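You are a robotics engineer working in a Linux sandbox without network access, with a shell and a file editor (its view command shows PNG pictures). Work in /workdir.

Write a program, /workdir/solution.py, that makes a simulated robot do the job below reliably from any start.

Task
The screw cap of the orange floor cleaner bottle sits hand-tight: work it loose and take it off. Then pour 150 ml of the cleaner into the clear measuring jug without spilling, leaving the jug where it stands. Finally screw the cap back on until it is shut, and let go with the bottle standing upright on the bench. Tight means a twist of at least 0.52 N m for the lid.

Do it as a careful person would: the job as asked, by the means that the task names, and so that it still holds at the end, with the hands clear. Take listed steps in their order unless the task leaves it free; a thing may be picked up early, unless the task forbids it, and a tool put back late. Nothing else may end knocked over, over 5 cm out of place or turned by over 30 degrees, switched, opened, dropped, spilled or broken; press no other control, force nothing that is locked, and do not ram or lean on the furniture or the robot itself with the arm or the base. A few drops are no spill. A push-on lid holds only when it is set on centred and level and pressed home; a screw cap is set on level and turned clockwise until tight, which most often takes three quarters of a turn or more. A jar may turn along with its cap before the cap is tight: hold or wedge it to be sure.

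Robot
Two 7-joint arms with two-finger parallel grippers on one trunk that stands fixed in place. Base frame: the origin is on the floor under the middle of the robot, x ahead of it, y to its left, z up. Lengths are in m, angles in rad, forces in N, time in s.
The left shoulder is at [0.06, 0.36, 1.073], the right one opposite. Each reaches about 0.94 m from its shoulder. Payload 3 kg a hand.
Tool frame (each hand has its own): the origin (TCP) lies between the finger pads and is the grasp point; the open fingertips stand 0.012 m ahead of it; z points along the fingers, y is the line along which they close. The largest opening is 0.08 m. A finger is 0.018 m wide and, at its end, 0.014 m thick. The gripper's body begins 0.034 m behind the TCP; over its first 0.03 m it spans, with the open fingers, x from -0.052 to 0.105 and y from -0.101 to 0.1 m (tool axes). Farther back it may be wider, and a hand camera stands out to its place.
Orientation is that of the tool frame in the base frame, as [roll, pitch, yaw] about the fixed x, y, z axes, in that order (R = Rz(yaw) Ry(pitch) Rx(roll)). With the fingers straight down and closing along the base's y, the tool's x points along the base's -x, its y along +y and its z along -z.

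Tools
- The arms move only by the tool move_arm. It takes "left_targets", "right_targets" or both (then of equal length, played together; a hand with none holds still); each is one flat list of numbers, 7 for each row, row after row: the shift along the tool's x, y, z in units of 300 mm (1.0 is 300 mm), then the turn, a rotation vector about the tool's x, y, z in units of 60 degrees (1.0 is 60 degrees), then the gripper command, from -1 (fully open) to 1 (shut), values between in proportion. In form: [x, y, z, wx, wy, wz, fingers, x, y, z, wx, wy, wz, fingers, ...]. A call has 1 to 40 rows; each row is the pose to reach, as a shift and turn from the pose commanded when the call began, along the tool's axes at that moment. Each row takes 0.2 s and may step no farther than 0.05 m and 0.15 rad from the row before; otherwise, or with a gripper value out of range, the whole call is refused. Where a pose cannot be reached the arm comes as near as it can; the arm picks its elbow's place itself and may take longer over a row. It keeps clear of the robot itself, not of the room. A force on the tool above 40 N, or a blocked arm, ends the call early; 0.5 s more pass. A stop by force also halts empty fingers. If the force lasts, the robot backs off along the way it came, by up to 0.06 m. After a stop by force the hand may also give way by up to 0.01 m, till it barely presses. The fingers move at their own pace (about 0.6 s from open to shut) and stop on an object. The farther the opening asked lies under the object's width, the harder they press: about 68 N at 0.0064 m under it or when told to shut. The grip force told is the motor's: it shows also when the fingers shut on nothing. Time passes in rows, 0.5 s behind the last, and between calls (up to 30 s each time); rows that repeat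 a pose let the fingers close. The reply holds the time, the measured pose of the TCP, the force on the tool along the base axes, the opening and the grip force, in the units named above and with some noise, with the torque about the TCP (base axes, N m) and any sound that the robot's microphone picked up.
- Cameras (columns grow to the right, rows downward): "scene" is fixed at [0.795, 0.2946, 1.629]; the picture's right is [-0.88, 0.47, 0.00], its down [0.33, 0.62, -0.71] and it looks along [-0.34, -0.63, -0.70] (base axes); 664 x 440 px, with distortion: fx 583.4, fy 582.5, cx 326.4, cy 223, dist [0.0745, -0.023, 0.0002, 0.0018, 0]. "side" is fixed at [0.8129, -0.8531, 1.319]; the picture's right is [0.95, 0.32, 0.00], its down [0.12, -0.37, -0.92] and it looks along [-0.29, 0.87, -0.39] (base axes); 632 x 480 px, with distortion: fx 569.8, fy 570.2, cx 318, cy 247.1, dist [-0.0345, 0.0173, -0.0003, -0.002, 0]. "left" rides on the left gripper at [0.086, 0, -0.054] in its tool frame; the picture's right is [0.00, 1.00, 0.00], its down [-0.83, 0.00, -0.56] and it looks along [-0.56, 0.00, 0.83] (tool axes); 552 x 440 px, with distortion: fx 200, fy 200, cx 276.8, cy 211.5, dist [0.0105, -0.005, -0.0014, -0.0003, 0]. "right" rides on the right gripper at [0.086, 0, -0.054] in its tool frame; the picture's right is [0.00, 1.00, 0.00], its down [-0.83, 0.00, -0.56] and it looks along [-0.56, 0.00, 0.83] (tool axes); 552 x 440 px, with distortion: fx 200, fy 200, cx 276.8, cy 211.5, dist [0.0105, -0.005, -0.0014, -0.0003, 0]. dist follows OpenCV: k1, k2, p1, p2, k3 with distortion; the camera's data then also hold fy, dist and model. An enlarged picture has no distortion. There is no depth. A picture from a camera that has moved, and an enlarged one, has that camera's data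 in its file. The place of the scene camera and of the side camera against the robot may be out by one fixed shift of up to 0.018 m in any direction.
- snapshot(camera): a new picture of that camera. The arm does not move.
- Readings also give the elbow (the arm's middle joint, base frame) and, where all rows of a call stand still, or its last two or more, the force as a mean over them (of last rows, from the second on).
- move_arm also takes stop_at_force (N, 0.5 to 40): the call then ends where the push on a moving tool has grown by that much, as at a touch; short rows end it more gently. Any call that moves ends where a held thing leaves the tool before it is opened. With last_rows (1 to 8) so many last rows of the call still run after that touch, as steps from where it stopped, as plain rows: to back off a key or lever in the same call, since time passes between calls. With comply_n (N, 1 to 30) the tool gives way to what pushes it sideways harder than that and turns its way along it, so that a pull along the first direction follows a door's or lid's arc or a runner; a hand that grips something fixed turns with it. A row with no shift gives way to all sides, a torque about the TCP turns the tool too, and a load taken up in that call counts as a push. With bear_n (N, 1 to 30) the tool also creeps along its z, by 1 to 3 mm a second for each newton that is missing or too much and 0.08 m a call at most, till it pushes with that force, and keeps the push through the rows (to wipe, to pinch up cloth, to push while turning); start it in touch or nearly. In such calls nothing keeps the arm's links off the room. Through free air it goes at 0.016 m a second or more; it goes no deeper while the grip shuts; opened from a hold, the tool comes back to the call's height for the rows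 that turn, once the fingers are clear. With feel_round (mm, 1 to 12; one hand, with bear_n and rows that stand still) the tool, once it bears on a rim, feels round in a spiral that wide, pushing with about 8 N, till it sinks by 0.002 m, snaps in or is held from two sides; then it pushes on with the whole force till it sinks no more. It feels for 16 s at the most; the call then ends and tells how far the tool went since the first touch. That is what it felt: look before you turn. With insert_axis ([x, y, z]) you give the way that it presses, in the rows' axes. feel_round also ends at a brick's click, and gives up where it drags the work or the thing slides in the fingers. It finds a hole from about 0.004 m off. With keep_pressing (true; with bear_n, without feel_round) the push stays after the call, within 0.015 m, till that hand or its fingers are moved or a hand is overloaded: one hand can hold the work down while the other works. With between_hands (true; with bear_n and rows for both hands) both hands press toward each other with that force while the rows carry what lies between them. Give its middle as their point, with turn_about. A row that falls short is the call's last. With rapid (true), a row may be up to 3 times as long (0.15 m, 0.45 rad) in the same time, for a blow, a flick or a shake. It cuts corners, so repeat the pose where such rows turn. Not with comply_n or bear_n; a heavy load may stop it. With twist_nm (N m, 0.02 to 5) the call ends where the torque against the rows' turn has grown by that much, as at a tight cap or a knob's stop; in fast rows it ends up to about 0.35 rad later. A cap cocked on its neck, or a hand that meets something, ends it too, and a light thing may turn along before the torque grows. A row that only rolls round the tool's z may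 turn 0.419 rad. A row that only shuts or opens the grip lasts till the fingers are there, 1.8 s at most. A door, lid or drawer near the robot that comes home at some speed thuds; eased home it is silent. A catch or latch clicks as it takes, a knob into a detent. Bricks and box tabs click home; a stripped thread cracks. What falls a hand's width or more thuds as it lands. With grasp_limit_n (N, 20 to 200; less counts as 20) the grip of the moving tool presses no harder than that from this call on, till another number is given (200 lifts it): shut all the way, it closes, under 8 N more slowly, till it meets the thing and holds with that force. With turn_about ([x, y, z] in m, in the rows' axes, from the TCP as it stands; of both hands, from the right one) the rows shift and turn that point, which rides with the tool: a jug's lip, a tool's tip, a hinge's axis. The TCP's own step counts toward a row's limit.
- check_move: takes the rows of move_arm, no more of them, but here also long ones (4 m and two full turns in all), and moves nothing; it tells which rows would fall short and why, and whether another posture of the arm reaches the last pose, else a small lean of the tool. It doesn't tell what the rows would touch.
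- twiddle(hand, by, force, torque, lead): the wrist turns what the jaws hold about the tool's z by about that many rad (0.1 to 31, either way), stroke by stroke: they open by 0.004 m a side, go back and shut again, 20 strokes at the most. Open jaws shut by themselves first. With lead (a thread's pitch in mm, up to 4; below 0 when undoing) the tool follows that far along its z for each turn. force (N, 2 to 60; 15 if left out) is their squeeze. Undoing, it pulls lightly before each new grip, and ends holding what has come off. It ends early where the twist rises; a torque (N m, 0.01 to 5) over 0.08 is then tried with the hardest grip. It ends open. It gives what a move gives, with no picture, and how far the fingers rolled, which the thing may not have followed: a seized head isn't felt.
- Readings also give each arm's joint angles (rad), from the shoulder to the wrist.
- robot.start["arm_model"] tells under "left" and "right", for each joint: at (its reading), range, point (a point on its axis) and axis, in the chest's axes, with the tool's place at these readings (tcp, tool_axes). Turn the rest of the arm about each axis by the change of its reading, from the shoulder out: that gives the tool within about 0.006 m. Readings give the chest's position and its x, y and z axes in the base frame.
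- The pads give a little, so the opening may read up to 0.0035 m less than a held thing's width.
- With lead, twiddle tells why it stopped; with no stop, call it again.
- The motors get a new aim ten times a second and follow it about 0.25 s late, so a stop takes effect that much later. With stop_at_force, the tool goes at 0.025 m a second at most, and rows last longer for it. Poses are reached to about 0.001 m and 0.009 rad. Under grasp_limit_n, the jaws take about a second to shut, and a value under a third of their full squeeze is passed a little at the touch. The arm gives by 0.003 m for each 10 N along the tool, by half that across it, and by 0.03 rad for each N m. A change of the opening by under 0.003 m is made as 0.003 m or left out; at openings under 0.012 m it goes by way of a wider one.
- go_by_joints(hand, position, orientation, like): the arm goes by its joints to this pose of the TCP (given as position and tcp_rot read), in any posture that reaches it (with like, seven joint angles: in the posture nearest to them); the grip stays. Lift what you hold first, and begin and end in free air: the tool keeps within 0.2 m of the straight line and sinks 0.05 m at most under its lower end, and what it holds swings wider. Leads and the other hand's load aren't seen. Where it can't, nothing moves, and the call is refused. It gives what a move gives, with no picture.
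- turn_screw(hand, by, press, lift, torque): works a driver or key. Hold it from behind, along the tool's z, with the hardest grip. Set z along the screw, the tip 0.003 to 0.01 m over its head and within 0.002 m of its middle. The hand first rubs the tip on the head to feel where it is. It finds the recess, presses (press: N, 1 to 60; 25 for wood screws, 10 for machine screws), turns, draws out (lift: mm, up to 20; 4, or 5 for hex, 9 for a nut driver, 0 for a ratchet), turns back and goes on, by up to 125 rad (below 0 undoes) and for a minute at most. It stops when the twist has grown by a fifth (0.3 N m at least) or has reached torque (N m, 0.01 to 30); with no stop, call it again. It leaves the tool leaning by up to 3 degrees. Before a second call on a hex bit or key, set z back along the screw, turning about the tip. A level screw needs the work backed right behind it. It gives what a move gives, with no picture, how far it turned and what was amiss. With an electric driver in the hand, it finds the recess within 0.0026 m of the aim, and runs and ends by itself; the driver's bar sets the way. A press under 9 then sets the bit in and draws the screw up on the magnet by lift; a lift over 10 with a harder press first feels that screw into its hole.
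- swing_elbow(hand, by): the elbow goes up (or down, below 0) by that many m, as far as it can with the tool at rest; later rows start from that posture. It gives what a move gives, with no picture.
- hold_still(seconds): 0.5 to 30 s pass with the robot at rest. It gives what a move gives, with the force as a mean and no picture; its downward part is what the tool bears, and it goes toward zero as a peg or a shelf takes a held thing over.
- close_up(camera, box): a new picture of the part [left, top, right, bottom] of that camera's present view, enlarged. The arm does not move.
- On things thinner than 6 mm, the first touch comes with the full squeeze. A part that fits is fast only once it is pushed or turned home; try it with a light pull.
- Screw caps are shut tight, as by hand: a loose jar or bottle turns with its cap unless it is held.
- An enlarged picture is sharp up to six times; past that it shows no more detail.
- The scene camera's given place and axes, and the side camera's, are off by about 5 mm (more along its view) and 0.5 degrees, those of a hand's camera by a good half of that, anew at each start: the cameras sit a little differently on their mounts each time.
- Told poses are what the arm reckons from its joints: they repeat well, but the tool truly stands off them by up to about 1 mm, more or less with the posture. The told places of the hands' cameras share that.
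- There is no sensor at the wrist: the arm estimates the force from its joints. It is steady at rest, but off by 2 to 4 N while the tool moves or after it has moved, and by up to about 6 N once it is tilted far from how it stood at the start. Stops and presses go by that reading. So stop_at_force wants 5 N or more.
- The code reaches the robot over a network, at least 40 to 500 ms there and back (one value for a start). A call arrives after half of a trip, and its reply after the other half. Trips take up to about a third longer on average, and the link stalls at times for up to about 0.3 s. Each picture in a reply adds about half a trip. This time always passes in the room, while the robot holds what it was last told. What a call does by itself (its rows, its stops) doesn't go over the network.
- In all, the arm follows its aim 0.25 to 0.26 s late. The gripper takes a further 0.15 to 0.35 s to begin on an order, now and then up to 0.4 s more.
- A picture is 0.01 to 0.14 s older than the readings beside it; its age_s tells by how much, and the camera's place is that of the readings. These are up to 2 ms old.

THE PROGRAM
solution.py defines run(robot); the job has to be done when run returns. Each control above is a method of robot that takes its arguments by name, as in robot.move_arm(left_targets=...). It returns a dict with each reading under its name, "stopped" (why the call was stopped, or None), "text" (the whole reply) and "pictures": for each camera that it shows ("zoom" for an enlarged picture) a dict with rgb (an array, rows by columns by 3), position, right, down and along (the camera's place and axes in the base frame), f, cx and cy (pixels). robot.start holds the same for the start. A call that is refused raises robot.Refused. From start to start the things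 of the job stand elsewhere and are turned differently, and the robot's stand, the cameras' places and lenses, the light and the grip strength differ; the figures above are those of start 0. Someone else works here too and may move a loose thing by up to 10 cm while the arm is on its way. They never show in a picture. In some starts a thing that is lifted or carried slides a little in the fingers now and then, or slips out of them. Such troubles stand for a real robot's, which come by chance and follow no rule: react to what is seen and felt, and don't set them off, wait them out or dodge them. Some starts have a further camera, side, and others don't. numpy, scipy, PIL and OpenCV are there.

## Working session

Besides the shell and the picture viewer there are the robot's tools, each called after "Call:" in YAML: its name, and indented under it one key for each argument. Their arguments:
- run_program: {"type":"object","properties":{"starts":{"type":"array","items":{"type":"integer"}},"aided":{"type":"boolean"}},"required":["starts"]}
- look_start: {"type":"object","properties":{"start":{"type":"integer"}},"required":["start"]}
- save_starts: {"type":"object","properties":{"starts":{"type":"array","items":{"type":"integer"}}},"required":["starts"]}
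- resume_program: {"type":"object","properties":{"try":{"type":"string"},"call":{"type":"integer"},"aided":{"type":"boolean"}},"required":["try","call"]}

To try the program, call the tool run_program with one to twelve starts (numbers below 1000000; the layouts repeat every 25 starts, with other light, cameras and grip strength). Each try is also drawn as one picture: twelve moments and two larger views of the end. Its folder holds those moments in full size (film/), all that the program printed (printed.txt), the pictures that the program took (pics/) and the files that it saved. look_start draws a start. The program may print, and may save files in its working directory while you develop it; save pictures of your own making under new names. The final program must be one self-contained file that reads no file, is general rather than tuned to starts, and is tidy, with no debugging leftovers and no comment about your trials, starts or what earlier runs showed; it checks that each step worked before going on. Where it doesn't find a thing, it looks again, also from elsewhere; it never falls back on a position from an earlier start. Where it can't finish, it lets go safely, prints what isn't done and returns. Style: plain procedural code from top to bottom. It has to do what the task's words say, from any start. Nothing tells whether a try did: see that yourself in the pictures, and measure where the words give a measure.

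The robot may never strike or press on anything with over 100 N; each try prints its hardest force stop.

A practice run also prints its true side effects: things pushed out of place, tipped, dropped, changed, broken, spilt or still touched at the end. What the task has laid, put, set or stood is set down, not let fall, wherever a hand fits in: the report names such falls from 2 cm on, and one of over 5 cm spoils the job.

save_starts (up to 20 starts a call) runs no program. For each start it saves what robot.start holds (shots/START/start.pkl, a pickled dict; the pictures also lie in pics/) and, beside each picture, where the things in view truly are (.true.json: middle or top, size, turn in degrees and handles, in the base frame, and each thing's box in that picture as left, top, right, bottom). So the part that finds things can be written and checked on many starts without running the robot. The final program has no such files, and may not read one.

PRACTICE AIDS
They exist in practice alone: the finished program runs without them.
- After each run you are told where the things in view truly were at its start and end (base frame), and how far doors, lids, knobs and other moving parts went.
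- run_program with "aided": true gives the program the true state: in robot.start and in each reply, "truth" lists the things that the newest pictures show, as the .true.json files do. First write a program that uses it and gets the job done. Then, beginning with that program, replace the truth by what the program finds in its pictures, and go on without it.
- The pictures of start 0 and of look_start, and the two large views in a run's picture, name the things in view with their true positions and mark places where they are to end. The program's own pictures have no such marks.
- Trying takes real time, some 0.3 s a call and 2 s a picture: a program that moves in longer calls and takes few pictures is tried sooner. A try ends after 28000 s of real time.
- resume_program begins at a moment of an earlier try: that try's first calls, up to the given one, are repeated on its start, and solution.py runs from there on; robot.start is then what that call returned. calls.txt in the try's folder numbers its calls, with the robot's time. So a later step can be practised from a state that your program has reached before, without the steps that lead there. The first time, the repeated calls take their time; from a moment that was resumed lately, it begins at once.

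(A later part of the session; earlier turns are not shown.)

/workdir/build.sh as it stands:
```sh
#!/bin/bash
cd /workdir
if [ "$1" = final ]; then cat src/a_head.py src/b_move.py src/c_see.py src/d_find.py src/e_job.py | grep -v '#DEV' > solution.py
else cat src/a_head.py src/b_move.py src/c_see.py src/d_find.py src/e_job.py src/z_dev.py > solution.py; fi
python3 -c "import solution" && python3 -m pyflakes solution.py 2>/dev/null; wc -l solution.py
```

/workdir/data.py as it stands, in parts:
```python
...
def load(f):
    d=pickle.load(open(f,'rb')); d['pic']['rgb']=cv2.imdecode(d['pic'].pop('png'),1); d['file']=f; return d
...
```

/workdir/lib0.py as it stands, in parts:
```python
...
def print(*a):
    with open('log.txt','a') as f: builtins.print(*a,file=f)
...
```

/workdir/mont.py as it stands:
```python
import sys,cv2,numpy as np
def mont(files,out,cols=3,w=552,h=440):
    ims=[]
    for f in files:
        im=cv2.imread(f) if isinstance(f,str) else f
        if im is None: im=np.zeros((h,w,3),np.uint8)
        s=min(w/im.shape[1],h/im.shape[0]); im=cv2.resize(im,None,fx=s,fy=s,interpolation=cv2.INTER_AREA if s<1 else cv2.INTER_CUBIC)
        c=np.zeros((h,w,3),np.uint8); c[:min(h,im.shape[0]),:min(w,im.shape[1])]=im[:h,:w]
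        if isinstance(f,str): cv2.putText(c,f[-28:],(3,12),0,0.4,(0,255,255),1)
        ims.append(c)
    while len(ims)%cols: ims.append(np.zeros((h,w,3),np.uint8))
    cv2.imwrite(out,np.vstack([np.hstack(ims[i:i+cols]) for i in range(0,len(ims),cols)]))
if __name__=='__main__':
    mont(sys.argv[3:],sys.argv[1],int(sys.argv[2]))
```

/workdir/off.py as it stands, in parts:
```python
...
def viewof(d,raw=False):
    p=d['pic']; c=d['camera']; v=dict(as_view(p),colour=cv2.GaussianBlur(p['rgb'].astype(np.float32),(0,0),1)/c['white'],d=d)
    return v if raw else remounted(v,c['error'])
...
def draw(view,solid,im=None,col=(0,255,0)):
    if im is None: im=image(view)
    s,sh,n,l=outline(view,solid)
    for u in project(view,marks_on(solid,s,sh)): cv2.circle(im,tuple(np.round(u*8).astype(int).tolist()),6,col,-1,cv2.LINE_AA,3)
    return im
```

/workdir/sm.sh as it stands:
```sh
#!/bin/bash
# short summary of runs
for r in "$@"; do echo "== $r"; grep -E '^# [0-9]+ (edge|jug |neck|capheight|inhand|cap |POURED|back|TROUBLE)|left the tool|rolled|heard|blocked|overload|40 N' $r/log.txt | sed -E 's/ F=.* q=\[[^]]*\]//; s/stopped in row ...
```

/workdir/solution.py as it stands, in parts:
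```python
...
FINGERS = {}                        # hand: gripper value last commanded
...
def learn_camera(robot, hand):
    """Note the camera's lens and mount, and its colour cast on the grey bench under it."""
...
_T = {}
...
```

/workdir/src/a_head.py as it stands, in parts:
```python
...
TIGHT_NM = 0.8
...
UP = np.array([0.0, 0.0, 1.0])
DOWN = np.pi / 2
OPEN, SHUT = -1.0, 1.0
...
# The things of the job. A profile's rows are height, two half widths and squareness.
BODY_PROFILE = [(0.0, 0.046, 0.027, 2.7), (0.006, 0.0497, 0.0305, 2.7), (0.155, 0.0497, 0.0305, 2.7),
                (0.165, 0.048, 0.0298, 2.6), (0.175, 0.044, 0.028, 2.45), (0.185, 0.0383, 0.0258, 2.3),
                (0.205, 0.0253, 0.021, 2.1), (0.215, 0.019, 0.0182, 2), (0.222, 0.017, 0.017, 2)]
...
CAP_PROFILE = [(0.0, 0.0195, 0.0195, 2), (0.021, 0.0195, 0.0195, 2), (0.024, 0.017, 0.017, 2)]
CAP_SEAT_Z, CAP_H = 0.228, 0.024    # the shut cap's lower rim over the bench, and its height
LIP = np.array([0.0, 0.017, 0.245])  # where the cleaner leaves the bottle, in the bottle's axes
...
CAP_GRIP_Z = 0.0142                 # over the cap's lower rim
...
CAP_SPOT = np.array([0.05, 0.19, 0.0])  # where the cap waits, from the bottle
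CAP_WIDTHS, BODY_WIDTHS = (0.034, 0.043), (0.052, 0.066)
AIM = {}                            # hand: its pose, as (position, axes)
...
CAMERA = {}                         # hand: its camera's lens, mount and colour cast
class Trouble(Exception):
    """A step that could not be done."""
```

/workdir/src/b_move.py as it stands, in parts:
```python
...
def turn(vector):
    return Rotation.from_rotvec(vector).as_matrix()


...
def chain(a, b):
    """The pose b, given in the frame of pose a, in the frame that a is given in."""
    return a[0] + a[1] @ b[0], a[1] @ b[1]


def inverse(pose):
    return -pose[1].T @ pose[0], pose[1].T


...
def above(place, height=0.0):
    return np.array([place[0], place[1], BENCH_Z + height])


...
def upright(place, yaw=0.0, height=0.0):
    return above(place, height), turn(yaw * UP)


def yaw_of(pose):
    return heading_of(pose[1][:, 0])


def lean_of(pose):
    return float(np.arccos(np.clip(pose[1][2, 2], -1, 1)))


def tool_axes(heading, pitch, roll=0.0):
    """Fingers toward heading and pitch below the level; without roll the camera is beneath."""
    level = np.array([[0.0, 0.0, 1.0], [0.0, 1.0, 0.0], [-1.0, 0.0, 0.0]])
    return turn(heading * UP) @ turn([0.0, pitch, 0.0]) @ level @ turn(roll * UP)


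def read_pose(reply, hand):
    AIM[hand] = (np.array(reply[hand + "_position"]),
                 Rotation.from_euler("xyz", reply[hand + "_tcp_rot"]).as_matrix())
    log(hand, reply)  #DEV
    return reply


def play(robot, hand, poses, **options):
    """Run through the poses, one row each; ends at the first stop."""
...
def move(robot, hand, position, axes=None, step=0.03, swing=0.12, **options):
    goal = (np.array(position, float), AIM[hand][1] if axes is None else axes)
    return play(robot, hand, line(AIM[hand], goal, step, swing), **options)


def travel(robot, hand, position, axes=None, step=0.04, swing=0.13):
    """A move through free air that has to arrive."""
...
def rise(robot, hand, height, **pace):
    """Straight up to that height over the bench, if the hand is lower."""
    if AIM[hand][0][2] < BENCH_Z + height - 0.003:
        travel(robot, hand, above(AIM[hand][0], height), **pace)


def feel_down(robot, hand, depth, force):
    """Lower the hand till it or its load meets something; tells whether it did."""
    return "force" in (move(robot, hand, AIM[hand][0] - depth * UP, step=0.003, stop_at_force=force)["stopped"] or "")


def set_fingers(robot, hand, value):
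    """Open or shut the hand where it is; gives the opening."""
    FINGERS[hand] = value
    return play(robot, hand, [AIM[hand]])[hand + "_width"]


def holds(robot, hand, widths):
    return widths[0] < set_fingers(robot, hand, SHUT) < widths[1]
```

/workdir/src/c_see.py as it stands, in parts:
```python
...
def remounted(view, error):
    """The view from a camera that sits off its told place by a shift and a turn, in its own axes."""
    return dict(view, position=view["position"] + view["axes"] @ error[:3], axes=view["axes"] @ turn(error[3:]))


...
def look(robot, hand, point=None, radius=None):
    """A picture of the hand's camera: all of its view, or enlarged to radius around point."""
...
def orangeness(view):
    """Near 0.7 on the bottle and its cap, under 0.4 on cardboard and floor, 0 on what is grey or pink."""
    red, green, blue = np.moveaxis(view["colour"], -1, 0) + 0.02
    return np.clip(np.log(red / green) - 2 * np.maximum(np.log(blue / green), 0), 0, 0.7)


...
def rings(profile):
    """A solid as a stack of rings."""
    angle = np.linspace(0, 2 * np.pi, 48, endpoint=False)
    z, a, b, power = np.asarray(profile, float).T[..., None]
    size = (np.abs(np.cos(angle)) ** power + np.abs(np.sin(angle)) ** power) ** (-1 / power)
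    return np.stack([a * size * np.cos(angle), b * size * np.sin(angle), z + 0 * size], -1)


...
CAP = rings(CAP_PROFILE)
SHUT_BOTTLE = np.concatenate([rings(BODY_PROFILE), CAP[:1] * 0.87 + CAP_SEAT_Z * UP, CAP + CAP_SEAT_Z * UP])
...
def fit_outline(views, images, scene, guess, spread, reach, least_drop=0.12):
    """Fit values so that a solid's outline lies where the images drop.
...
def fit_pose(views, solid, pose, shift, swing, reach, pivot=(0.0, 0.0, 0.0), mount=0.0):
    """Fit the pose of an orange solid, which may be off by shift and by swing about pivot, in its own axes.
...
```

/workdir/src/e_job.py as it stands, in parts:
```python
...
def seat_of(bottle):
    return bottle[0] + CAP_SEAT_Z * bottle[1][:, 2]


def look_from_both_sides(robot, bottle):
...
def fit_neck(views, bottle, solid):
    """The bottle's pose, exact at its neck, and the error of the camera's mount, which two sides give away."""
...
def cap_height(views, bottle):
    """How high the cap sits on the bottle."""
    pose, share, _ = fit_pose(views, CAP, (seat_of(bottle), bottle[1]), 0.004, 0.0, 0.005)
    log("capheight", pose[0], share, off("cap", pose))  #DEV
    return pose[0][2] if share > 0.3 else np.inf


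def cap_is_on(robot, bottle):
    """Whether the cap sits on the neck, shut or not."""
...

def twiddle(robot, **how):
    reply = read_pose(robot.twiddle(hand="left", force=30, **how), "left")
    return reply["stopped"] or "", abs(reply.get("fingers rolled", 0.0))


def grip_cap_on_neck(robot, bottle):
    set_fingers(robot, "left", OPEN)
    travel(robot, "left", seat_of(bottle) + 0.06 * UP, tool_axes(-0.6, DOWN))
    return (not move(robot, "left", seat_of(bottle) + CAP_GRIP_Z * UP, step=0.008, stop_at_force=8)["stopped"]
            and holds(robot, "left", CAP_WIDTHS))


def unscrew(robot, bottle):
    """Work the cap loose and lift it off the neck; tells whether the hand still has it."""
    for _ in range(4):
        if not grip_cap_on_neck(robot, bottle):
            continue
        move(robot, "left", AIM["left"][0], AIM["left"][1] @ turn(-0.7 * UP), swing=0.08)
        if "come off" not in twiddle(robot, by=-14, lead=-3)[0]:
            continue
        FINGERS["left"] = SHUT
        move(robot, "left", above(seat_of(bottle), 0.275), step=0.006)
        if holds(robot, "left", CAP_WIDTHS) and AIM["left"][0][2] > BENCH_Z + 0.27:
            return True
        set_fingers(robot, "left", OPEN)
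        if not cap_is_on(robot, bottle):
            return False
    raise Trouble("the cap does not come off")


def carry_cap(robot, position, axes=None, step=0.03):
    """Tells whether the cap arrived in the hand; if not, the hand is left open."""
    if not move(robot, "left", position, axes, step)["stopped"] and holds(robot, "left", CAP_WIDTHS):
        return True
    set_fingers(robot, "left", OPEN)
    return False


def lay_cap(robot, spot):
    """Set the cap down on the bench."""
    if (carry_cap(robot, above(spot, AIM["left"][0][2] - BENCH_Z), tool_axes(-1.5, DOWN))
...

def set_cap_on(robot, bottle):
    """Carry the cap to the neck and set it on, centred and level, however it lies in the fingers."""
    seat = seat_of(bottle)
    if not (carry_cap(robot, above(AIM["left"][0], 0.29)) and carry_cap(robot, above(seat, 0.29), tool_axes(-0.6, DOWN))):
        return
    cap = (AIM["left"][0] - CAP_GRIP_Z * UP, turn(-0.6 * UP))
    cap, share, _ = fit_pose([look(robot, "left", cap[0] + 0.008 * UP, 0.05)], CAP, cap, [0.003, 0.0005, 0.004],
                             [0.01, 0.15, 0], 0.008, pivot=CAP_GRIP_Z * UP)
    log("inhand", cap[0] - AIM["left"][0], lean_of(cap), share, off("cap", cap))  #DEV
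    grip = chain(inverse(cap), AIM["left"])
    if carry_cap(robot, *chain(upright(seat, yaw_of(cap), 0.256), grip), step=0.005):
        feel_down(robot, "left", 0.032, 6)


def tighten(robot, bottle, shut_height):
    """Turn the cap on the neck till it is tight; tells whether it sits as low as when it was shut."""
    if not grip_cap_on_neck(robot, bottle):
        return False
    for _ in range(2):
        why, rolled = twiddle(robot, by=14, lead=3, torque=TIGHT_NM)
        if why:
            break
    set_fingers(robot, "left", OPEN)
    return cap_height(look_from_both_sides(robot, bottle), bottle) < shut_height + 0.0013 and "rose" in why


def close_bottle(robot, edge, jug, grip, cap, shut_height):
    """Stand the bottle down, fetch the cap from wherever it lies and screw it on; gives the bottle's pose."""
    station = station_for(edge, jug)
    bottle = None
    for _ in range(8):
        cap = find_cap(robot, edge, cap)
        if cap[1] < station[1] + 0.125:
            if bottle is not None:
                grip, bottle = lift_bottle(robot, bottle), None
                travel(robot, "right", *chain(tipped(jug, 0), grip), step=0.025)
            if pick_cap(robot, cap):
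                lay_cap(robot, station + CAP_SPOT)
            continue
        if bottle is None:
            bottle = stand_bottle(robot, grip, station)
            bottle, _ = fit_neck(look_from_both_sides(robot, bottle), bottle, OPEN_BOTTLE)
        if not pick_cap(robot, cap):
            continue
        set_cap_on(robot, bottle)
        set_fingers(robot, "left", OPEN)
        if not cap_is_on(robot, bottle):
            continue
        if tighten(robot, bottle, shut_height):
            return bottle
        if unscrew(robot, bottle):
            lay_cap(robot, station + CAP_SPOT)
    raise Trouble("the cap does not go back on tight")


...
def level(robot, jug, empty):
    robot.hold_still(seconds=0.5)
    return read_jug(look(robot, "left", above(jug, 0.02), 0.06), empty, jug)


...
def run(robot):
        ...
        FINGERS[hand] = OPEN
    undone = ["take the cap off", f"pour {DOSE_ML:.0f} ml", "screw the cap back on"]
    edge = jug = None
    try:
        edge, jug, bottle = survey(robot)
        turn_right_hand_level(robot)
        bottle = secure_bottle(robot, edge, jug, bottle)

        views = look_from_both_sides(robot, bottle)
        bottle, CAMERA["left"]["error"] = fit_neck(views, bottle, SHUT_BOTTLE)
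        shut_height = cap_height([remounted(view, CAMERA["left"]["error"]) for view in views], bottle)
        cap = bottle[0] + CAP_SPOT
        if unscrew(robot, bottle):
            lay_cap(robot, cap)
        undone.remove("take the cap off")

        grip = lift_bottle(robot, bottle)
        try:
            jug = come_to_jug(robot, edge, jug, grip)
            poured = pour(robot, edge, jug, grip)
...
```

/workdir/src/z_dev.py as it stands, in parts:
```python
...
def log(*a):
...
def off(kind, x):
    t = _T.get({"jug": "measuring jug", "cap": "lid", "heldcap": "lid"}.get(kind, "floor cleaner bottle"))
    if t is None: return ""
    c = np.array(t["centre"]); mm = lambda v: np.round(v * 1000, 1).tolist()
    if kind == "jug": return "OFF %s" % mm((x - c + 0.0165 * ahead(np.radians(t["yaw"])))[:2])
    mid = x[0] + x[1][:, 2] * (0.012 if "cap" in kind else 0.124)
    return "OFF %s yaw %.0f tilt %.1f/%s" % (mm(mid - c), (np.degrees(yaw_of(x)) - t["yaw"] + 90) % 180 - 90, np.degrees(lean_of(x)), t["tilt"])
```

```bash
cd /workdir && ./sm.sh runs/012_start0 runs/012_start4; tail -32 runs/012_start4/log.txt | sed 's/, /,/g' | cut -c1-190
```

```text
== runs/012_start0
# 1 edge 0.604
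# 3 jug [0.714,-0.275,0.76] 0.6757 OFF [-1.8,0.8]
# 14 neck [0.6918,0.0797,0.988] 0.0144 0.8373 [-0.0008,0.0005,0.0007,-0.0092,0.0015,0.0011] OFF [-0.1,-0.8,0.0] yaw 1 tilt 0.8/1
# 14 capheight [0.6918,0.0796,0.9883] 0.7496 OFF [-0.2,-0.6,0.3] yaw 1 tilt 0.8/1
L t=87 p=[0.6922,0.0801,1.0113] it has come off its thread and is still held EXTRA {'fingers rolled': -4.363,'strokes': 2}
# 24 jug [0.715,-0.282,0.76] 0.691 OFF [-0.8,-6.2]
# 25 jug [0.712,-0.289,0.76] 0.6439 OFF [-3.8,-13.2]
# 65 back 150.2447
# 67 POURED 151.0215
# 74 neck [0.6897,0.098,0.988] 0.01 0.7966 [0.0004,-0.0008,-0.001,-0.003,-0.0012,-0.0009] OFF [-0.3,-0.0,0.0] yaw 0 tilt 0.6/1
# 75 cap [0.7407,0.2744,0.76] 1.0 OFF [-0.3,1.4,0.0] yaw 58 tilt 0.0/0
# 76 cap [0.7409,0.2753,0.76] 1.0 OFF [-0.1,2.3,0.0] yaw 64 tilt 0.0/0
# 77 inhand [-0.0002,-0.0001,-0.0129] 0.0123 0.8282 OFF [-2.5,1.8,1.8] yaw -23 tilt 0.7/1
L t=371 p=[0.6898,0.0983,1.0021]  EXTRA {'fingers rolled': 13.998,'strokes': 6}
L t=438 p=[0.6904,0.0978,1.0001] the twist at the wrist rose to the torque asked for EXTRA {'fingers rolled': 12.828,'strokes': 7}
# 80 capheight [0.6904,0.0991,0.9884] 0.7603 OFF [-0.6,-0.0,0.4] yaw -65 tilt 0.6/0
== runs/012_start4
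# 1 edge 0.604
# 3 jug [0.796,-0.17,0.76] 0.7351 OFF [4.7,-2.1]
# 14 neck [0.6863,0.1323,0.988] 0.0022 0.8295 [0.0,-0.0024,-0.0055,-0.0095,0.0021,0.0014] OFF [-0.6,0.1,-0.0] yaw 0 tilt 0.1/0
# 14 capheight [0.6862,0.1323,0.9883] 0.7586 OFF [-0.8,0.3,0.3] yaw 0 tilt 0.1/0
L t=88 p=[0.6856,0.1321,1.0096] it has come off its thread and is still held EXTRA {'fingers rolled': -4.538,'strokes': 2}
# 18 jug [0.792,-0.178,0.76] 0.5803 OFF [0.7,-10.1]
# 19 jug [0.792,-0.187,0.76] 0.5194 OFF [0.7,-19.1]
# 57 back 156.2367
# 59 POURED 154.9951
# 66 neck [0.6919,0.1198,0.988] 0.0122 0.8205 [0.0005,-0.0008,-0.0013,-0.0033,-0.0021,-0.0016] OFF [-0.3,0.1,0.0] yaw -0 tilt 0.7/1
# 67 cap [0.7358,0.3233,0.76] 1.0 OFF [-0.2,1.3,0.0] yaw 45 tilt 0.0/0
# 68 cap [0.7358,0.3239,0.76] 1.0 OFF [-0.2,1.9,0.0] yaw 42 tilt 0.0/0
L t=279 p=[0.7142,0.2255,1.0497]  6 (left hand): the held thing left the tool EXTRA {'heard': 'thud'}
# 74 cap [0.6487,0.1873,0.76] 1.0 OFF [-0.3,1.3,0.0] yaw 48 tilt 0.0/0
# 75 cap [0.6487,0.1879,0.76] 1.0 OFF [-0.3,1.9,0.0] yaw 48 tilt 0.0/0
# 82 neck [0.6914,0.1193,0.988] 0.0074 0.7963 [0.0004,-0.0007,-0.0013,-0.0031,-0.0025,-0.0018] OFF [-0.6,-0.9,-0.0] yaw 0 tilt 0.4/0
# 83 cap [0.7391,0.3112,0.76] 1.0 OFF [0.1,1.2,0.0] yaw 39 tilt 0.0/0
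# 84 cap [0.739,0.3117,0.76] 1.0 OFF [0.0,1.7,0.0] yaw 44 tilt 0.0/0
L t=374 p=[0.7385,0.3118,0.913]  7 (left hand): the held thing left the tool
# 88 cap [0.7057,0.2879,0.76] 0.9934 OFF [-0.3,1.9,0.0] yaw 34 tilt 0.0/0
# 89 cap [0.7057,0.2885,0.76] 1.0 OFF [-0.3,2.5,0.0] yaw 32 tilt 0.0/0
# 90 inhand [0.0005,-0.0001,-0.0127] 0.0048 0.7349 OFF [-2.1,0.9,1.6] yaw -47 tilt 0.3/0
L t=477 p=[0.6907,0.1195,1.003]  EXTRA {'fingers rolled': 13.998,'strokes': 6}
L t=535 p=[0.6914,0.1205,1.0009]  EXTRA {'fingers rolled': 13.998,'strokes': 6}
# 91 TROUBLE the left hand does not reach [0.69 0.12 1.07]
L t=393 p=[0.7053,0.2885,0.7743] F=[0.5,-0.9,1.3] Tz=-0.17 w=0.0382 q=[-0.3,0.8,0.4,1.8,-0.5,0.7,-1.1] 
L t=395 p=[0.7061,0.2888,0.7998] F=[0.1,-0.7,-0.8] Tz=0.01 w=0.0382 q=[-0.3,0.8,0.4,1.8,-0.4,0.7,-1.1] 
L t=396 p=[0.7058,0.2887,0.7997] F=[0.1,-0.9,-0.5] Tz=-0.01 w=0.0382 q=[-0.3,0.8,0.4,1.8,-0.4,0.7,-1.1] 
L t=399 p=[0.7047,0.289,1.0499] F=[1.4,-0.4,-1.8] Tz=-0.19 w=0.0382 q=[-0.4,0.4,0.6,1.7,-0.2,1.2,-1.3] 
L t=400 p=[0.7047,0.2889,1.0498] F=[1.4,-0.4,-2.0] Tz=-0.21 w=0.0382 q=[-0.4,0.4,0.6,1.7,-0.2,1.2,-1.3] 
L t=403 p=[0.6914,0.1199,1.0502] F=[0.7,1.2,0.1] Tz=-0.16 w=0.0382 q=[-0.1,0.5,0.5,1.6,-0.2,1.2,-0.1] 
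L t=403 p=[0.6914,0.12,1.0503] F=[0.7,1.1,0.2] Tz=-0.17 w=0.0382 q=[-0.1,0.5,0.5,1.6,-0.2,1.2,-0.1] 
# 90 inhand [0.0005,-0.0001,-0.0127] 0.0048 0.7349 OFF [-2.1,0.9,1.6] yaw -47 tilt 0.3/0
L t=406 p=[0.691,0.1189,1.0286] F=[-0.3,-0.1,1.6] Tz=-0.13 w=0.0382 q=[-0.1,0.5,0.5,1.6,-0.2,1.1,-0.1] 
L t=406 p=[0.691,0.119,1.0288] F=[-0.3,-0.1,1.6] Tz=-0.13 w=0.0382 q=[-0.1,0.5,0.5,1.6,-0.2,1.1,-0.1] 
L t=409 p=[0.6912,0.1189,1.0226] F=[0.5,-0.6,1.0] Tz=0.01 w=0.0382 q=[-0.1,0.5,0.5,1.6,-0.2,1.1,-0.1] stopped in row 8 (left hand): the force on the tool changed by as much as was asked; the
L t=410 p=[0.6911,0.119,1.0226] F=[0.4,0.2,0.4] Tz=-0.15 w=0.0800 q=[-0.1,0.5,0.5,1.6,-0.2,1.1,-0.1] 
L t=411 p=[0.6907,0.119,1.07] F=[-0.4,-0.8,-1.0] Tz=-0.35 w=0.0800 q=[-0.1,0.4,0.5,1.5,-0.2,1.2,-0.1] 
L t=413 p=[0.6917,0.1189,1.0699] F=[0.8,-0.7,0.0] Tz=-0.23 w=0.0800 q=[-0.1,0.5,0.6,1.5,-0.3,1.2,-0.7] 
L t=414 p=[0.6918,0.119,1.0694] F=[0.8,-0.6,0.0] Tz=-0.21 w=0.0800 q=[-0.1,0.5,0.6,1.5,-0.3,1.2,-0.7] 
L t=416 p=[0.6915,0.1197,1.0478] F=[-0.2,-1.0,0.0] Tz=-0.24 w=0.0800 q=[-0.0,0.5,0.5,1.6,-0.2,1.2,-0.1] 
L t=419 p=[0.6914,0.119,1.0025] F=[0.4,-0.5,1.5] Tz=-0.09 w=0.0800 q=[-0.0,0.5,0.5,1.6,-0.2,1.1,-0.1] 
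L t=421 p=[0.6913,0.1189,1.0024] F=[0.4,-0.4,1.6] Tz=-0.13 w=0.0380 q=[-0.0,0.5,0.5,1.6,-0.2,1.1,-0.1] 
L t=477 p=[0.6907,0.1195,1.003] F=[-0.2,0.1,-0.3] Tz=-0.13 w=0.0584 q=[-0.0,0.5,0.5,1.6,-0.3,1.1,-1.5]  EXTRA {'fingers rolled': 13.998,'strokes': 6}
L t=535 p=[0.6914,0.1205,1.0009] F=[0.9,-0.1,0.3] Tz=-0.03 w=0.0586 q=[-0.2,0.5,0.6,1.6,-0.4,1.1,-2.9]  EXTRA {'fingers rolled': 13.998,'strokes': 6}
L t=536 p=[0.6914,0.1206,1.0005] F=[1.1,0.2,1.5] Tz=-0.03 w=0.0796 q=[-0.2,0.5,0.6,1.6,-0.4,1.1,-2.9] 
L t=537 p=[0.6912,0.1203,1.0694] F=[0.9,-0.2,-1.4] Tz=-0.07 w=0.0796 q=[-0.2,0.5,0.7,1.5,-0.3,1.2,-2.9] 
L t=541 p=[0.6921,0.1205,1.0705] F=[0.0,-1.0,0.8] Tz=-0.13 w=0.0796 q=[-0.5,1.4,1.9,1.4,-1.5,1.9,-3.6] 
L t=542 p=[0.6921,0.1201,1.0703] F=[0.5,-0.2,0.3] Tz=0.02 w=0.0796 q=[-0.5,1.5,2.0,1.4,-1.6,2.0,-3.6] 
L t=543 p=[0.6921,0.1201,1.0704] F=[0.6,-0.2,0.3] Tz=0.01 w=0.0796 q=[-0.5,1.5,2.0,1.4,-1.6,2.0,-3.6] 
L t=544 p=[0.6921,0.1201,1.0703] F=[0.5,-0.2,0.3] Tz=0.02 w=0.0796 q=[-0.5,1.5,2.0,1.4,-1.6,2.0,-3.6] 
# 91 TROUBLE the left hand does not reach [0.69 0.12 1.07]
L t=544 p=[0.6921,0.1201,1.0704] F=[0.5,-0.2,0.3] Tz=0.01 w=0.0796 q=[-0.5,1.5,2.0,1.4,-1.6,2.0,-3.6] 
L t=545 p=[0.6915,0.1199,1.0771] F=[0.5,-0.1,-0.4] Tz=-0.17 w=0.0796 q=[-0.5,1.5,2.0,1.4,-1.6,2.0,-3.6] 
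L t=546 p=[0.6922,0.1209,1.0826] F=[-0.5,-0.3,-0.2] Tz=-0.10 w=0.0796 q=[-0.5,1.5,2.0,1.4,-1.6,2.0,-3.6] 
L t=547 p=[0.6922,0.1225,1.0893] F=[0.7,-1.3,-1.1] Tz=-0.26 w=0.0796 q=[-0.5,1.5,2.0,1.4,-1.5,2.0,-3.6] 
L t=548 p=[0.6923,0.1224,1.0948] F=[-0.1,-0.6,-2.9] Tz=-0.19 w=0.0796 q=[-0.5,1.5,2.0,1.4,-1.5,2.0,-3.6] 
```

```bash
cd /workdir && cat > cal2.py <<'E'
from off import *; import sys,time,pickle
runs=sys.argv[1:]
Z=np.array([0,.006,.08,.15,.16,.17,.18,.19,.20,.21,.218,.224])
P0=np.array(BODY_PROFILE); A=np.interp(Z,P0[:,0],P0[:,1]); B=np.interp(Z,P0[:,0],P0[:,2]); n=len(Z)
views=[]
for k,run in enumerate(runs):
    for f in sorted(glob.glob(f'runs/{run}/p[0-9]*.pkl')):
        tag=f.split('/')[-1][5:-4]
        if tag not in('sight_bottle','look_from_both_sides','sight_neck','sight_grip','sight_cap','set_cap_on','cap_is_on','grip_cap_on_neck'): continue
        d=data.load(f); t=d['truth']['floor cleaner bottle']; l=d['truth'].get('lid')
        if l is None: continue
        on=np.linalg.norm(np.array(l['centre'])-t['centre']-.1155*UP)<.003
        if tag in('sight_cap','set_cap_on'):
            if l['tilt']>1 or 'lid' not in d['fresh']: continue
            kind='cap'
        else:
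            if t['tilt']>0 or abs(t['centre'][2]-.884)>.001: continue
            if not on and np.linalg.norm(np.array(l['centre'])-t['centre'])<.15: continue
            kind='shut' if on else 'open'
        v=viewof(d,True); v.update(k=k,t=t,l=l,kind=kind); views.append(v)
def shape(x):
    prof=np.c_[Z,x[:n],x[n:2*n],np.interp(Z,[0,.155,.19,.215],[x[2*n],x[2*n],x[2*n+1],2])]; prof[-1,2]=prof[-1,1]
    c=x[2*n+2:2*n+10]
    cap=np.array([[c[6],c[0],c[0],2],[c[1],c[2],c[2],2],[c[3],c[4],c[4],2]]); neck=[[c[5],c[7],c[7],2]]
    return prof,cap,neck
cache={}
def scene(x,v):
    key=x[:2*n+10].tobytes()
    if key not in cache:
        cache.clear(); prof,cap,neck=shape(x); C=rings(cap); cache[key]=dict(cap=C,open=rings(np.r_[prof,neck]),shut=np.r_[rings(prof),C[:1]*[.87,.87,1]+.228*UP,C+.228*UP])
    S=cache[key][v['kind']]; e=x[2*n+10+6*v['k']:][:6]; t=v['t']
    return remounted(v,e),(S+np.array(v['l']['centre'])-.012*UP if v['kind']=='cap' else S@turn(np.radians(t['yaw'])*UP).T+above(t['centre'],0))
g=np.r_[A,B,2.7,2.3,.0195,.021,.0195,.024,.017,.232,0,.017,np.zeros(6*len(runs))]; sp=np.r_[np.full(2*n,.002),.5,.5,np.full(8,.001),np.tile([.002]*3+[.003]*3,len(runs))]
t0=time.time(); x,q=fit_outline(views,[orangeness(v) for v in views],scene,g,sp,.006); print(len(views),time.time()-t0,q)
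for a in shape(x): print(np.array(a).T)
E=x[2*n+10:].reshape(-1,6); print(E); print('mean',E.mean(0),'sd',E.std(0)); pickle.dump(dict(zip(runs,E)),open('mounts.pkl','wb'))
sel=[v for v in views if v['k']==0]; sel=[sel[i] for i in np.linspace(0,len(sel)-1,8).astype(int)]
mont([draw(*scene(x,v)) for v in sel],'v/a.png',4,440,352)
E
python3 cal2.py 012_start4 012_start0 012_start3 011_start0
```

```text
74 3.376085042953491 0.8713458752254133
[[0.     0.006  0.08   0.15   0.16   0.17   0.18   0.19   0.2    0.21   0.218  0.224 ]
 [0.0459 0.0497 0.0493 0.0494 0.0487 0.0453 0.0398 0.0337 0.0278 0.0215 0.0175 0.0165]
 [0.0269 0.0315 0.0313 0.0305 0.0302 0.0286 0.0248 0.0222 0.0223 0.0206 0.0164 0.0165]
 [2.5687 2.5687 2.5687 2.5687 2.5757 2.5897 2.6037 2.6177 2.3706 2.1235 2.     2.    ]]
[[0.0006 0.023  0.0233]
 [0.0195 0.0188 0.0185]
 [0.0195 0.0188 0.0185]
 [2.     2.     2.    ]]
[[0.2336]
 [0.0169]
 [0.0169]
 [2.    ]]
[[-0.0006 -0.0001 -0.003   0.0023  0.0069  0.0005]
 [-0.0003  0.0034  0.0037  0.0039 -0.0005  0.0043]
 [-0.0013  0.0022  0.     -0.0012  0.0011  0.0026]
 [-0.0001  0.0038  0.0039  0.0052 -0.0017  0.0058]]
mean [-0.0006  0.0023  0.0012  0.0026  0.0015  0.0033] sd [0.0004 0.0015 0.0028 0.0024 0.0033 0.002 ]
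```

View /workdir/v/a.png

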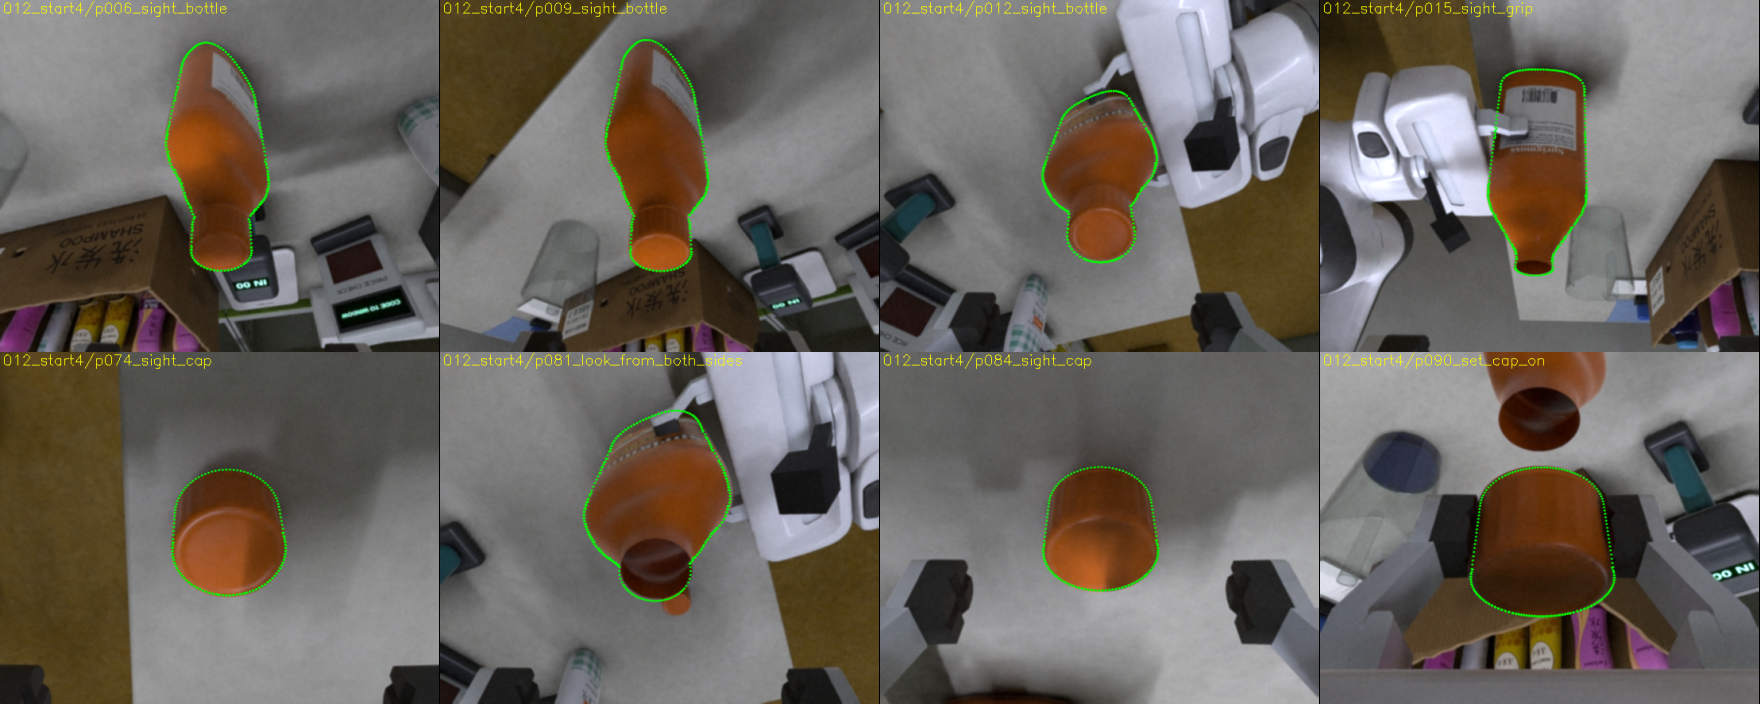

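```bash
cd /workdir && python3 - <<'E'
s=open('cal2.py').read()
s=s.replace("Z=np.array([0,.006,.08,.15,.16,.17,.18,.19,.20,.21,.218,.224])","Z=np.array([0,.006,.152,.16,.168,.18,.195,.21,.217,.224])")
s=s.replace("prof=np.c_[Z,x[:n],x[n:2*n],np.interp(Z,[0,.155,.19,.215],[x[2*n],x[2*n],x[2*n+1],2])]; prof[-1,2]=prof[-1,1]",
"a=x[:n].copy(); a[1]=a[2]; t=np.clip((a-a[-1])/(a[2]-a[-1]),0,1); t[0]=1; b=a[-1]+(x[n+2]-a[-1])*t**(1+100*(x[n+3]-B[3])); b[0]=x[n+2]-a[2]+a[0]; prof=np.c_[Z,a,b,2+(x[2*n]-2)*t**(x[2*n+1]-1.3)]")
s=s.replace("cap=np.array([[c[6],c[0],c[0],2],[c[1],c[2],c[2],2],[c[3],c[4],c[4],2]])","cap=np.array([[c[6],c[0],c[0],2],[c[3],c[2],c[2],2]])")
open('cal2.py','w').write(s)
E
python3 cal2.py 012_start4 012_start0 012_start3 011_start0
```

```text
74 2.961170196533203 0.8679043431898988
[[0.     0.006  0.152  0.16   0.168  0.18   0.195  0.21   0.217  0.224 ]
 [0.0445 0.0493 0.0493 0.0486 0.0464 0.0399 0.0312 0.0229 0.0178 0.0168]
 [0.0257 0.0306 0.0306 0.0303 0.0295 0.0268 0.0232 0.0196 0.0173 0.0168]
 [2.5631 2.5631 2.5631 2.5544 2.5288 2.4459 2.3241 2.1801 2.053  2.    ]]
[[0.0008 0.0233]
 [0.0195 0.0187]
 [0.0195 0.0187]
 [2.     2.    ]]
[[0.2343]
 [0.0168]
 [0.0168]
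 [2.    ]]
[[-0.0006 -0.0002 -0.0029  0.0002  0.0069 -0.0001]
 [-0.0002  0.0032  0.0036  0.0015 -0.0007  0.0037]
 [-0.0012  0.0019 -0.0001 -0.0039  0.0008  0.003 ]
 [-0.      0.0033  0.0037  0.0021 -0.002   0.005 ]]
mean [-0.0005  0.0021  0.0011 -0.      0.0012  0.0029] sd [0.0005 0.0014 0.0027 0.0023 0.0034 0.0019]
```

```bash
cd /workdir && python3 - <<'E'
s=open('src/a_head.py').read()
def sub(a,b,new):
    global s
    i=s.index(a); j=s.index(b,i) if b else len(s); s=s[:i]+new+s[j:]
sub('BODY_PROFILE =','CAP_SEAT_Z,','''BODY_PROFILE = [(0.0, 0.0445, 0.0257, 2.56), (0.006, 0.0493, 0.0306, 2.56), (0.152, 0.0493, 0.0306, 2.56),
                (0.16, 0.0486, 0.0303, 2.55), (0.168, 0.0464, 0.0295, 2.53), (0.18, 0.0399, 0.0268, 2.45),
                (0.21, 0.0226, 0.0195, 2.18), (0.217, 0.018, 0.0173, 2.05), (0.224, 0.0168, 0.0168, 2)]
NECK_PROFILE = [(0.234, 0.0168, 0.0168, 2)]
CAP_PROFILE = [(0.0008, 0.0195, 0.0195, 2), (0.0233, 0.0187, 0.0187, 2)]
''')
open('src/a_head.py','w').write(s)
s=open('src/e_job.py').read()
sub('def twiddle','def carry_cap','''def twiddle(robot, **how):
    """Turn the cap stroke by stroke; tells why that ended."""
    return read_pose(robot.twiddle(hand="left", force=30, **how), "left")["stopped"] or ""


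def unwind(robot):
    """Roll the left wrist, fingers down, back to the middle of its range."""
    roll = set_fingers_reply(robot)["left_joint angles"][6]
    position, axes = AIM["left"]
    shares = np.linspace(0, 1, int(abs(roll) / 0.13) + 2)[1:]
    play(robot, "left", [(position, axes @ turn(share * roll * UP)) for share in shares])


def reach_round_cap(robot, bottle):
    """Lower the open left hand round the cap on the neck; tells whether it got there."""
    set_fingers(robot, "left", OPEN)
    travel(robot, "left", seat_of(bottle) + 0.06 * UP, tool_axes(-0.6, DOWN))
    return not move(robot, "left", seat_of(bottle) + CAP_GRIP_Z * UP, step=0.008, stop_at_force=8)["stopped"]


def study_cap(robot, bottle):
    """Calibrate the left camera on the shut cap, from far and near; gives the bottle's pose and the cap's height."""
    views = look_from_both_sides(robot, bottle)
    bottle, _ = fit_neck(views, bottle, SHUT_BOTTLE)
    reach_round_cap(robot, bottle)
    near = look(robot, "left", above(bottle[0], 0.22), 0.06)
    bottle, CAMERA["left"]["error"] = fit_neck(views + [near], bottle, SHUT_BOTTLE)
    return bottle, cap_height([remounted(view, CAMERA["left"]["error"]) for view in views], bottle)


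def unscrew(robot, bottle):
    """Work the cap loose and lift it off the neck; tells whether the hand still has it."""
    for _ in range(4):
        if not (reach_round_cap(robot, bottle) and holds(robot, "left", CAP_WIDTHS)):
            continue
        move(robot, "left", AIM["left"][0], AIM["left"][1] @ turn(-0.7 * UP), swing=0.08)
        off_thread = "come off" in twiddle(robot, by=-14, lead=-3)
        set_fingers(robot, "left", SHUT if off_thread else OPEN)
        arrived = not move(robot, "left", above(seat_of(bottle), 0.275), step=0.006)["stopped"]
        if off_thread and arrived and holds(robot, "left", CAP_WIDTHS):
            unwind(robot)
            return True
        set_fingers(robot, "left", OPEN)
        rise(robot, "left", 0.31)
        unwind(robot)
        if not cap_is_on(robot, bottle):
            return False
    raise Trouble("the cap does not come off")


'''.replace('set_fingers_reply(robot)','robot.hold_still(seconds=0.5)'))
sub('def set_cap_on','def close_bottle','''def set_cap_on(robot, bottle):
    """Carry the cap to the neck and slide it on, centred and level, however it lies in the fingers."""
    seat = seat_of(bottle)
    if not carry_cap(robot, above(AIM["left"][0], 0.285)):
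        return
    for _ in range(3):
        if not carry_cap(robot, above(seat, 0.285), tool_axes(-0.6, DOWN)):
            return
        cap = (AIM["left"][0] - CAP_GRIP_Z * UP, turn(-0.6 * UP))
        cap, share, _ = fit_pose([look(robot, "left", cap[0] + 0.008 * UP, 0.05)], CAP, cap, [0.003, 0.0003, 0.004],
                                 [0.005, 0.15, 0], 0.008, pivot=CAP_GRIP_Z * UP)
        log("inhand", cap[0] - AIM["left"][0], lean_of(cap), share, off("cap", cap))  #DEV
        grip = chain(inverse(cap), AIM["left"])
        on_neck = chain(upright(seat + BIAS, yaw_of(cap), CAP_SEAT_Z), grip)
        if not carry_cap(robot, on_neck[0] + 0.028 * UP, on_neck[1], step=0.005):
            return
        feel_down(robot, "left", 0.03, 6)
        if AIM["left"][0][2] > on_neck[0][2] + 0.008:
            log("ONRIM")  #DEV
            play(robot, "left", [AIM["left"]] * 2, bear_n=8, feel_round=5)
        if AIM["left"][0][2] < on_neck[0][2] + 0.008:
            return
        move(robot, "left", above(AIM["left"][0], 0.285), step=0.01)
    raise Trouble("the cap does not slide onto the neck")


def tighten(robot, bottle, shut_height):
    """Turn the cap on the neck till it is tight; tells whether it then sits as low as when it was shut."""
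    if not (reach_round_cap(robot, bottle) and holds(robot, "left", CAP_WIDTHS)):
        return False
    why = twiddle(robot, by=16, lead=3, torque=TIGHT_NM)
    set_fingers(robot, "left", OPEN)
    rise(robot, "left", 0.31, step=0.02)
    unwind(robot)
    return cap_height(look_from_both_sides(robot, bottle), bottle) < shut_height + 0.0013 and "rose" in why


''')
sub('        views = look_from_both_sides(robot, bottle)\n        bottle, CAMERA','        cap = bottle[0] + CAP_SPOT','''        bottle, shut_height = study_cap(robot, bottle)
''')
open('src/e_job.py','w').write(s)
s=open('src/z_dev.py').read()
s+='BIAS = np.zeros(3)\n'
open('src/z_dev.py','w').write(s)
E
./build.sh; grep -n "t=393\|393\." runs/012_start4/calls.txt | head; sed -n 290,306p runs/012_start4/calls.txt | cut -c1-100
```

```text
1086 solution.py
286:286 393.4 s move_arm
290 399.6 s move_arm
291 402.6 s move_arm
292 403.4 s move_arm
293 403.5 s close_up
294 405.6 s move_arm
295 406.4 s move_arm
296 408.6 s move_arm
297 410.4 s move_arm
298 411.4 s move_arm
299 413.4 s move_arm
300 413.5 s close_up
301 414.3 s move_arm
302 416.3 s move_arm
303 419.1 s move_arm
304 420.7 s move_arm
305 477.0 s twiddle
306 534.9 s twiddle
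```

```bash
cd /workdir && ./build.sh && cat >> solution.py <<'E'
def run(robot):
    global BIAS
    r = robot.hold_still(seconds=0.5)
    for hand in ("left", "right"):
        read_pose(r, hand); FINGERS[hand] = SHUT
    learn_camera(robot, "left"); CAMERA["left"]["white"] = np.float32([128, 121, 104]); CAMERA["left"]["error"] = np.array([-0.0006, -0.0002, -0.0029, 0.0002, 0.0069, -0.0001])
    bottle = upright([0.692, 0.1202])
    for b in ([0, 0, 0], [0.0012, 0, 0], [0, 0.002, 0], [-0.003, 0, 0], [0.002, -0.003, 0]):
        BIAS = np.array(b); log("BIAS", BIAS)
        set_cap_on(robot, bottle); log("lid", _T["lid"]["centre"], _T["lid"]["tilt"])
    log(tighten(robot, bottle, 0.9883))
E
```

```text
1086 solution.py
```

Call:
resume_program:
  try: "012_start4"
  call: 291
  aided: true

```text
start 4: the program ran to its end; ended at 584 s after 68 calls; force stops 0; side effects: floor cleaner is still touched; picture: runs/013_start4/film.png
truly, at the start (base frame, m): floor cleaner bottle middle [0.823, 0.145, 0.884], turned 25.0 degrees; measuring jug middle [0.798, -0.183, 0.832], turned -66.0 degrees; lid middle [0.823, 0.145, 0.999], turned 25.0 degrees
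truly, at the end (base frame, m): floor cleaner bottle middle [0.693, 0.121, 0.884], turned 1.0 degrees; measuring jug middle [0.798, -0.183, 0.832], turned -66.0 degrees; lid middle [0.693, 0.121, 1.0], turned -78.0 degrees; hand scanner middle [0.99, 0.14, 0.844], turned 90.0 degrees; returned shampoo bottle middle [0.915, 0.385, 0.85], turned -90.0 degrees; returned shampoo flip lid middle [0.915, 0.385, 0.945], turned to -0.0 degrees (shut 0.0, open 150.0); shampoo bottle middle [1.053, -0.03, 0.784], turned -90.0 degrees
truly, parts that move: returned shampoo flip lid turns from 0 (shut) to 150 (open) degrees: -0 at the start, -0 to -0 on the way, -0 at the end; print key slides from 0 (shut) to 2 (open) mm: -0 at the start, -0 to -0 on the way, -0 at the end; pink shampoo flip lid turns from 0 (shut) to 150 (open) degrees: -0 at the start, -0 to -0 on the way, -0 at the end; pink shampoo flip lid turns from 0 (shut) to 150 (open) degrees: -0 at the start, -0 to -0 on the way, -0 at the end; pink shampoo flip lid turns from 0 (shut) to 150 (open) degrees: 0 at the start, 0 to 0 on the way, 0 at the end; printer power key slides from 0 (shut) to 2 (open) mm: -0 at the start, -0 to -0 on the way, -0 at the end; printer lid turns from 0 (shut) to 105 (open) degrees: -0 at the start, -0 to -0 on the way, -0 at the end; blue shampoo flip lid turns from 0 (shut) to 150 (open) degrees: -0 at the start, -0 to -0 on the way, -0 at the end
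```

```bash
cd /workdir && grep -E '^#|stopped|felt|rolled|sank|touch' runs/013_start4/log.txt | sed -E 's/ q=\[[^]]*\]//; s/, /,/g' | cut -c1-200
```

```text
# 0 BIAS [0,0,0]
# 1 inhand [0.0012,-0.0007,-0.0138] 0.0238 0.6818 OFF [-1.5,0.6,0.3] yaw -48 tilt 1.4/0
L t=412 p=[0.6909,0.1208,1.0226] F=[1.2,-1.5,1.5] Tz=0.01 w=0.0382 stopped in row 8 (left hand): the force on the tool changed by as much as was asked; the commanded pose now li
# 1 ONRIM
L t=421 p=[0.6887,0.1197,1.0051] F=[0.4,0.2,1.0] Tz=-0.21 w=0.0382 stopped in row 2 (left hand): it sank and bears again,or is held from two sides; the commanded pose is now th
# 1 lid [0.692,0.119,1.003] 1
# 1 BIAS [0.0012,0.0,0.0]
# 2 inhand [0.0015,-0.0009,-0.0141] 0.0199 0.6753 OFF [-1.5,-0.1,0.2] yaw -48 tilt 1.1/1
L t=429 p=[0.6919,0.1215,1.0224] F=[0.2,0.4,2.3] Tz=-0.08 w=0.0382 stopped in row 7 (left hand): the force on the tool changed by as much as was asked; the commanded pose now li
# 2 ONRIM
L t=439 p=[0.6894,0.1214,1.0046] F=[0.8,-1.0,0.9] Tz=-0.10 w=0.0382 stopped in row 2 (left hand): it sank and bears again,or is held from two sides; the commanded pose is now th
# 2 lid [0.692,0.12,1.003] 0
# 2 BIAS [0.0,0.002,0.0]
# 3 inhand [0.0021,-0.0014,-0.0145] 0.0059 0.6763 OFF [-0.9,-0.2,-0.2] yaw -48 tilt 0.3/1
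L t=448 p=[0.6909,0.1233,1.0222] F=[1.4,-1.3,1.2] Tz=-0.12 w=0.0382 stopped in row 9 (left hand): the force on the tool changed by as much as was asked; the commanded pose now li
# 3 ONRIM
L t=454 p=[0.6886,0.1208,1.0049] F=[0.7,0.1,0.5] Tz=-0.12 w=0.0382 stopped in row 2 (left hand): it sank and bears again,or is held from two sides; the commanded pose is now th
# 3 lid [0.691,0.12,1.003] 0
# 3 BIAS [-0.003,0.0,0.0]
# 4 inhand [0.0009,-0.0005,-0.0135] 0.034 0.68 OFF [-1.5,0.4,0.9] yaw -48 tilt 1.9/1
L t=463 p=[0.6879,0.1211,1.0218] F=[0.3,-0.4,0.8] Tz=-0.15 w=0.0382 stopped in row 7 (left hand): the force on the tool changed by as much as was asked; the commanded pose now li
# 4 ONRIM
# 4 lid [0.689,0.115,1.003] 1
# 4 BIAS [0.002,-0.003,0.0]
# 5 inhand [0.0017,-0.0011,-0.0143] 0.0164 0.6918 OFF [-1.0,-0.4,0.2] yaw -48 tilt 0.9/1
L t=489 p=[0.6927,0.1182,1.0226] F=[-0.2,-1.6,1.7] Tz=-0.11 w=0.0382 stopped in row 8 (left hand): the force on the tool changed by as much as was asked; the commanded pose now li
# 5 ONRIM
# 6 inhand [0.0018,-0.0011,-0.0145] 0.0188 0.7073 OFF [-0.5,0.2,-0.0] yaw -49 tilt 1.1/1
L t=514 p=[0.6919,0.1186,1.0224] F=[-0.5,-1.4,2.1] Tz=-0.14 w=0.0382 stopped in row 8 (left hand): the force on the tool changed by as much as was asked; the commanded pose now li
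# 6 ONRIM
L t=531 p=[0.6904,0.1229,1.0049] F=[-0.1,-1.4,0.1] Tz=-0.03 w=0.0380 stopped in row 2 (left hand): it sank and bears again,or is held from two sides; the commanded pose is now th
# 6 lid [0.693,0.122,1.003] 1
L t=567 p=[0.6927,0.1211,0.9995] F=[-0.5,-1.6,-0.5] Tz=-0.24 w=0.0586 the twist at the wrist rose to the torque asked for EXTRA {'fingers rolled': 4.555,'strokes': 4}
# 8 capheight [0.6926,0.1205,0.9875] 0.63 OFF [-0.4,-0.5,-0.5] yaw 78 tilt 0.0/0
# 8 True
```

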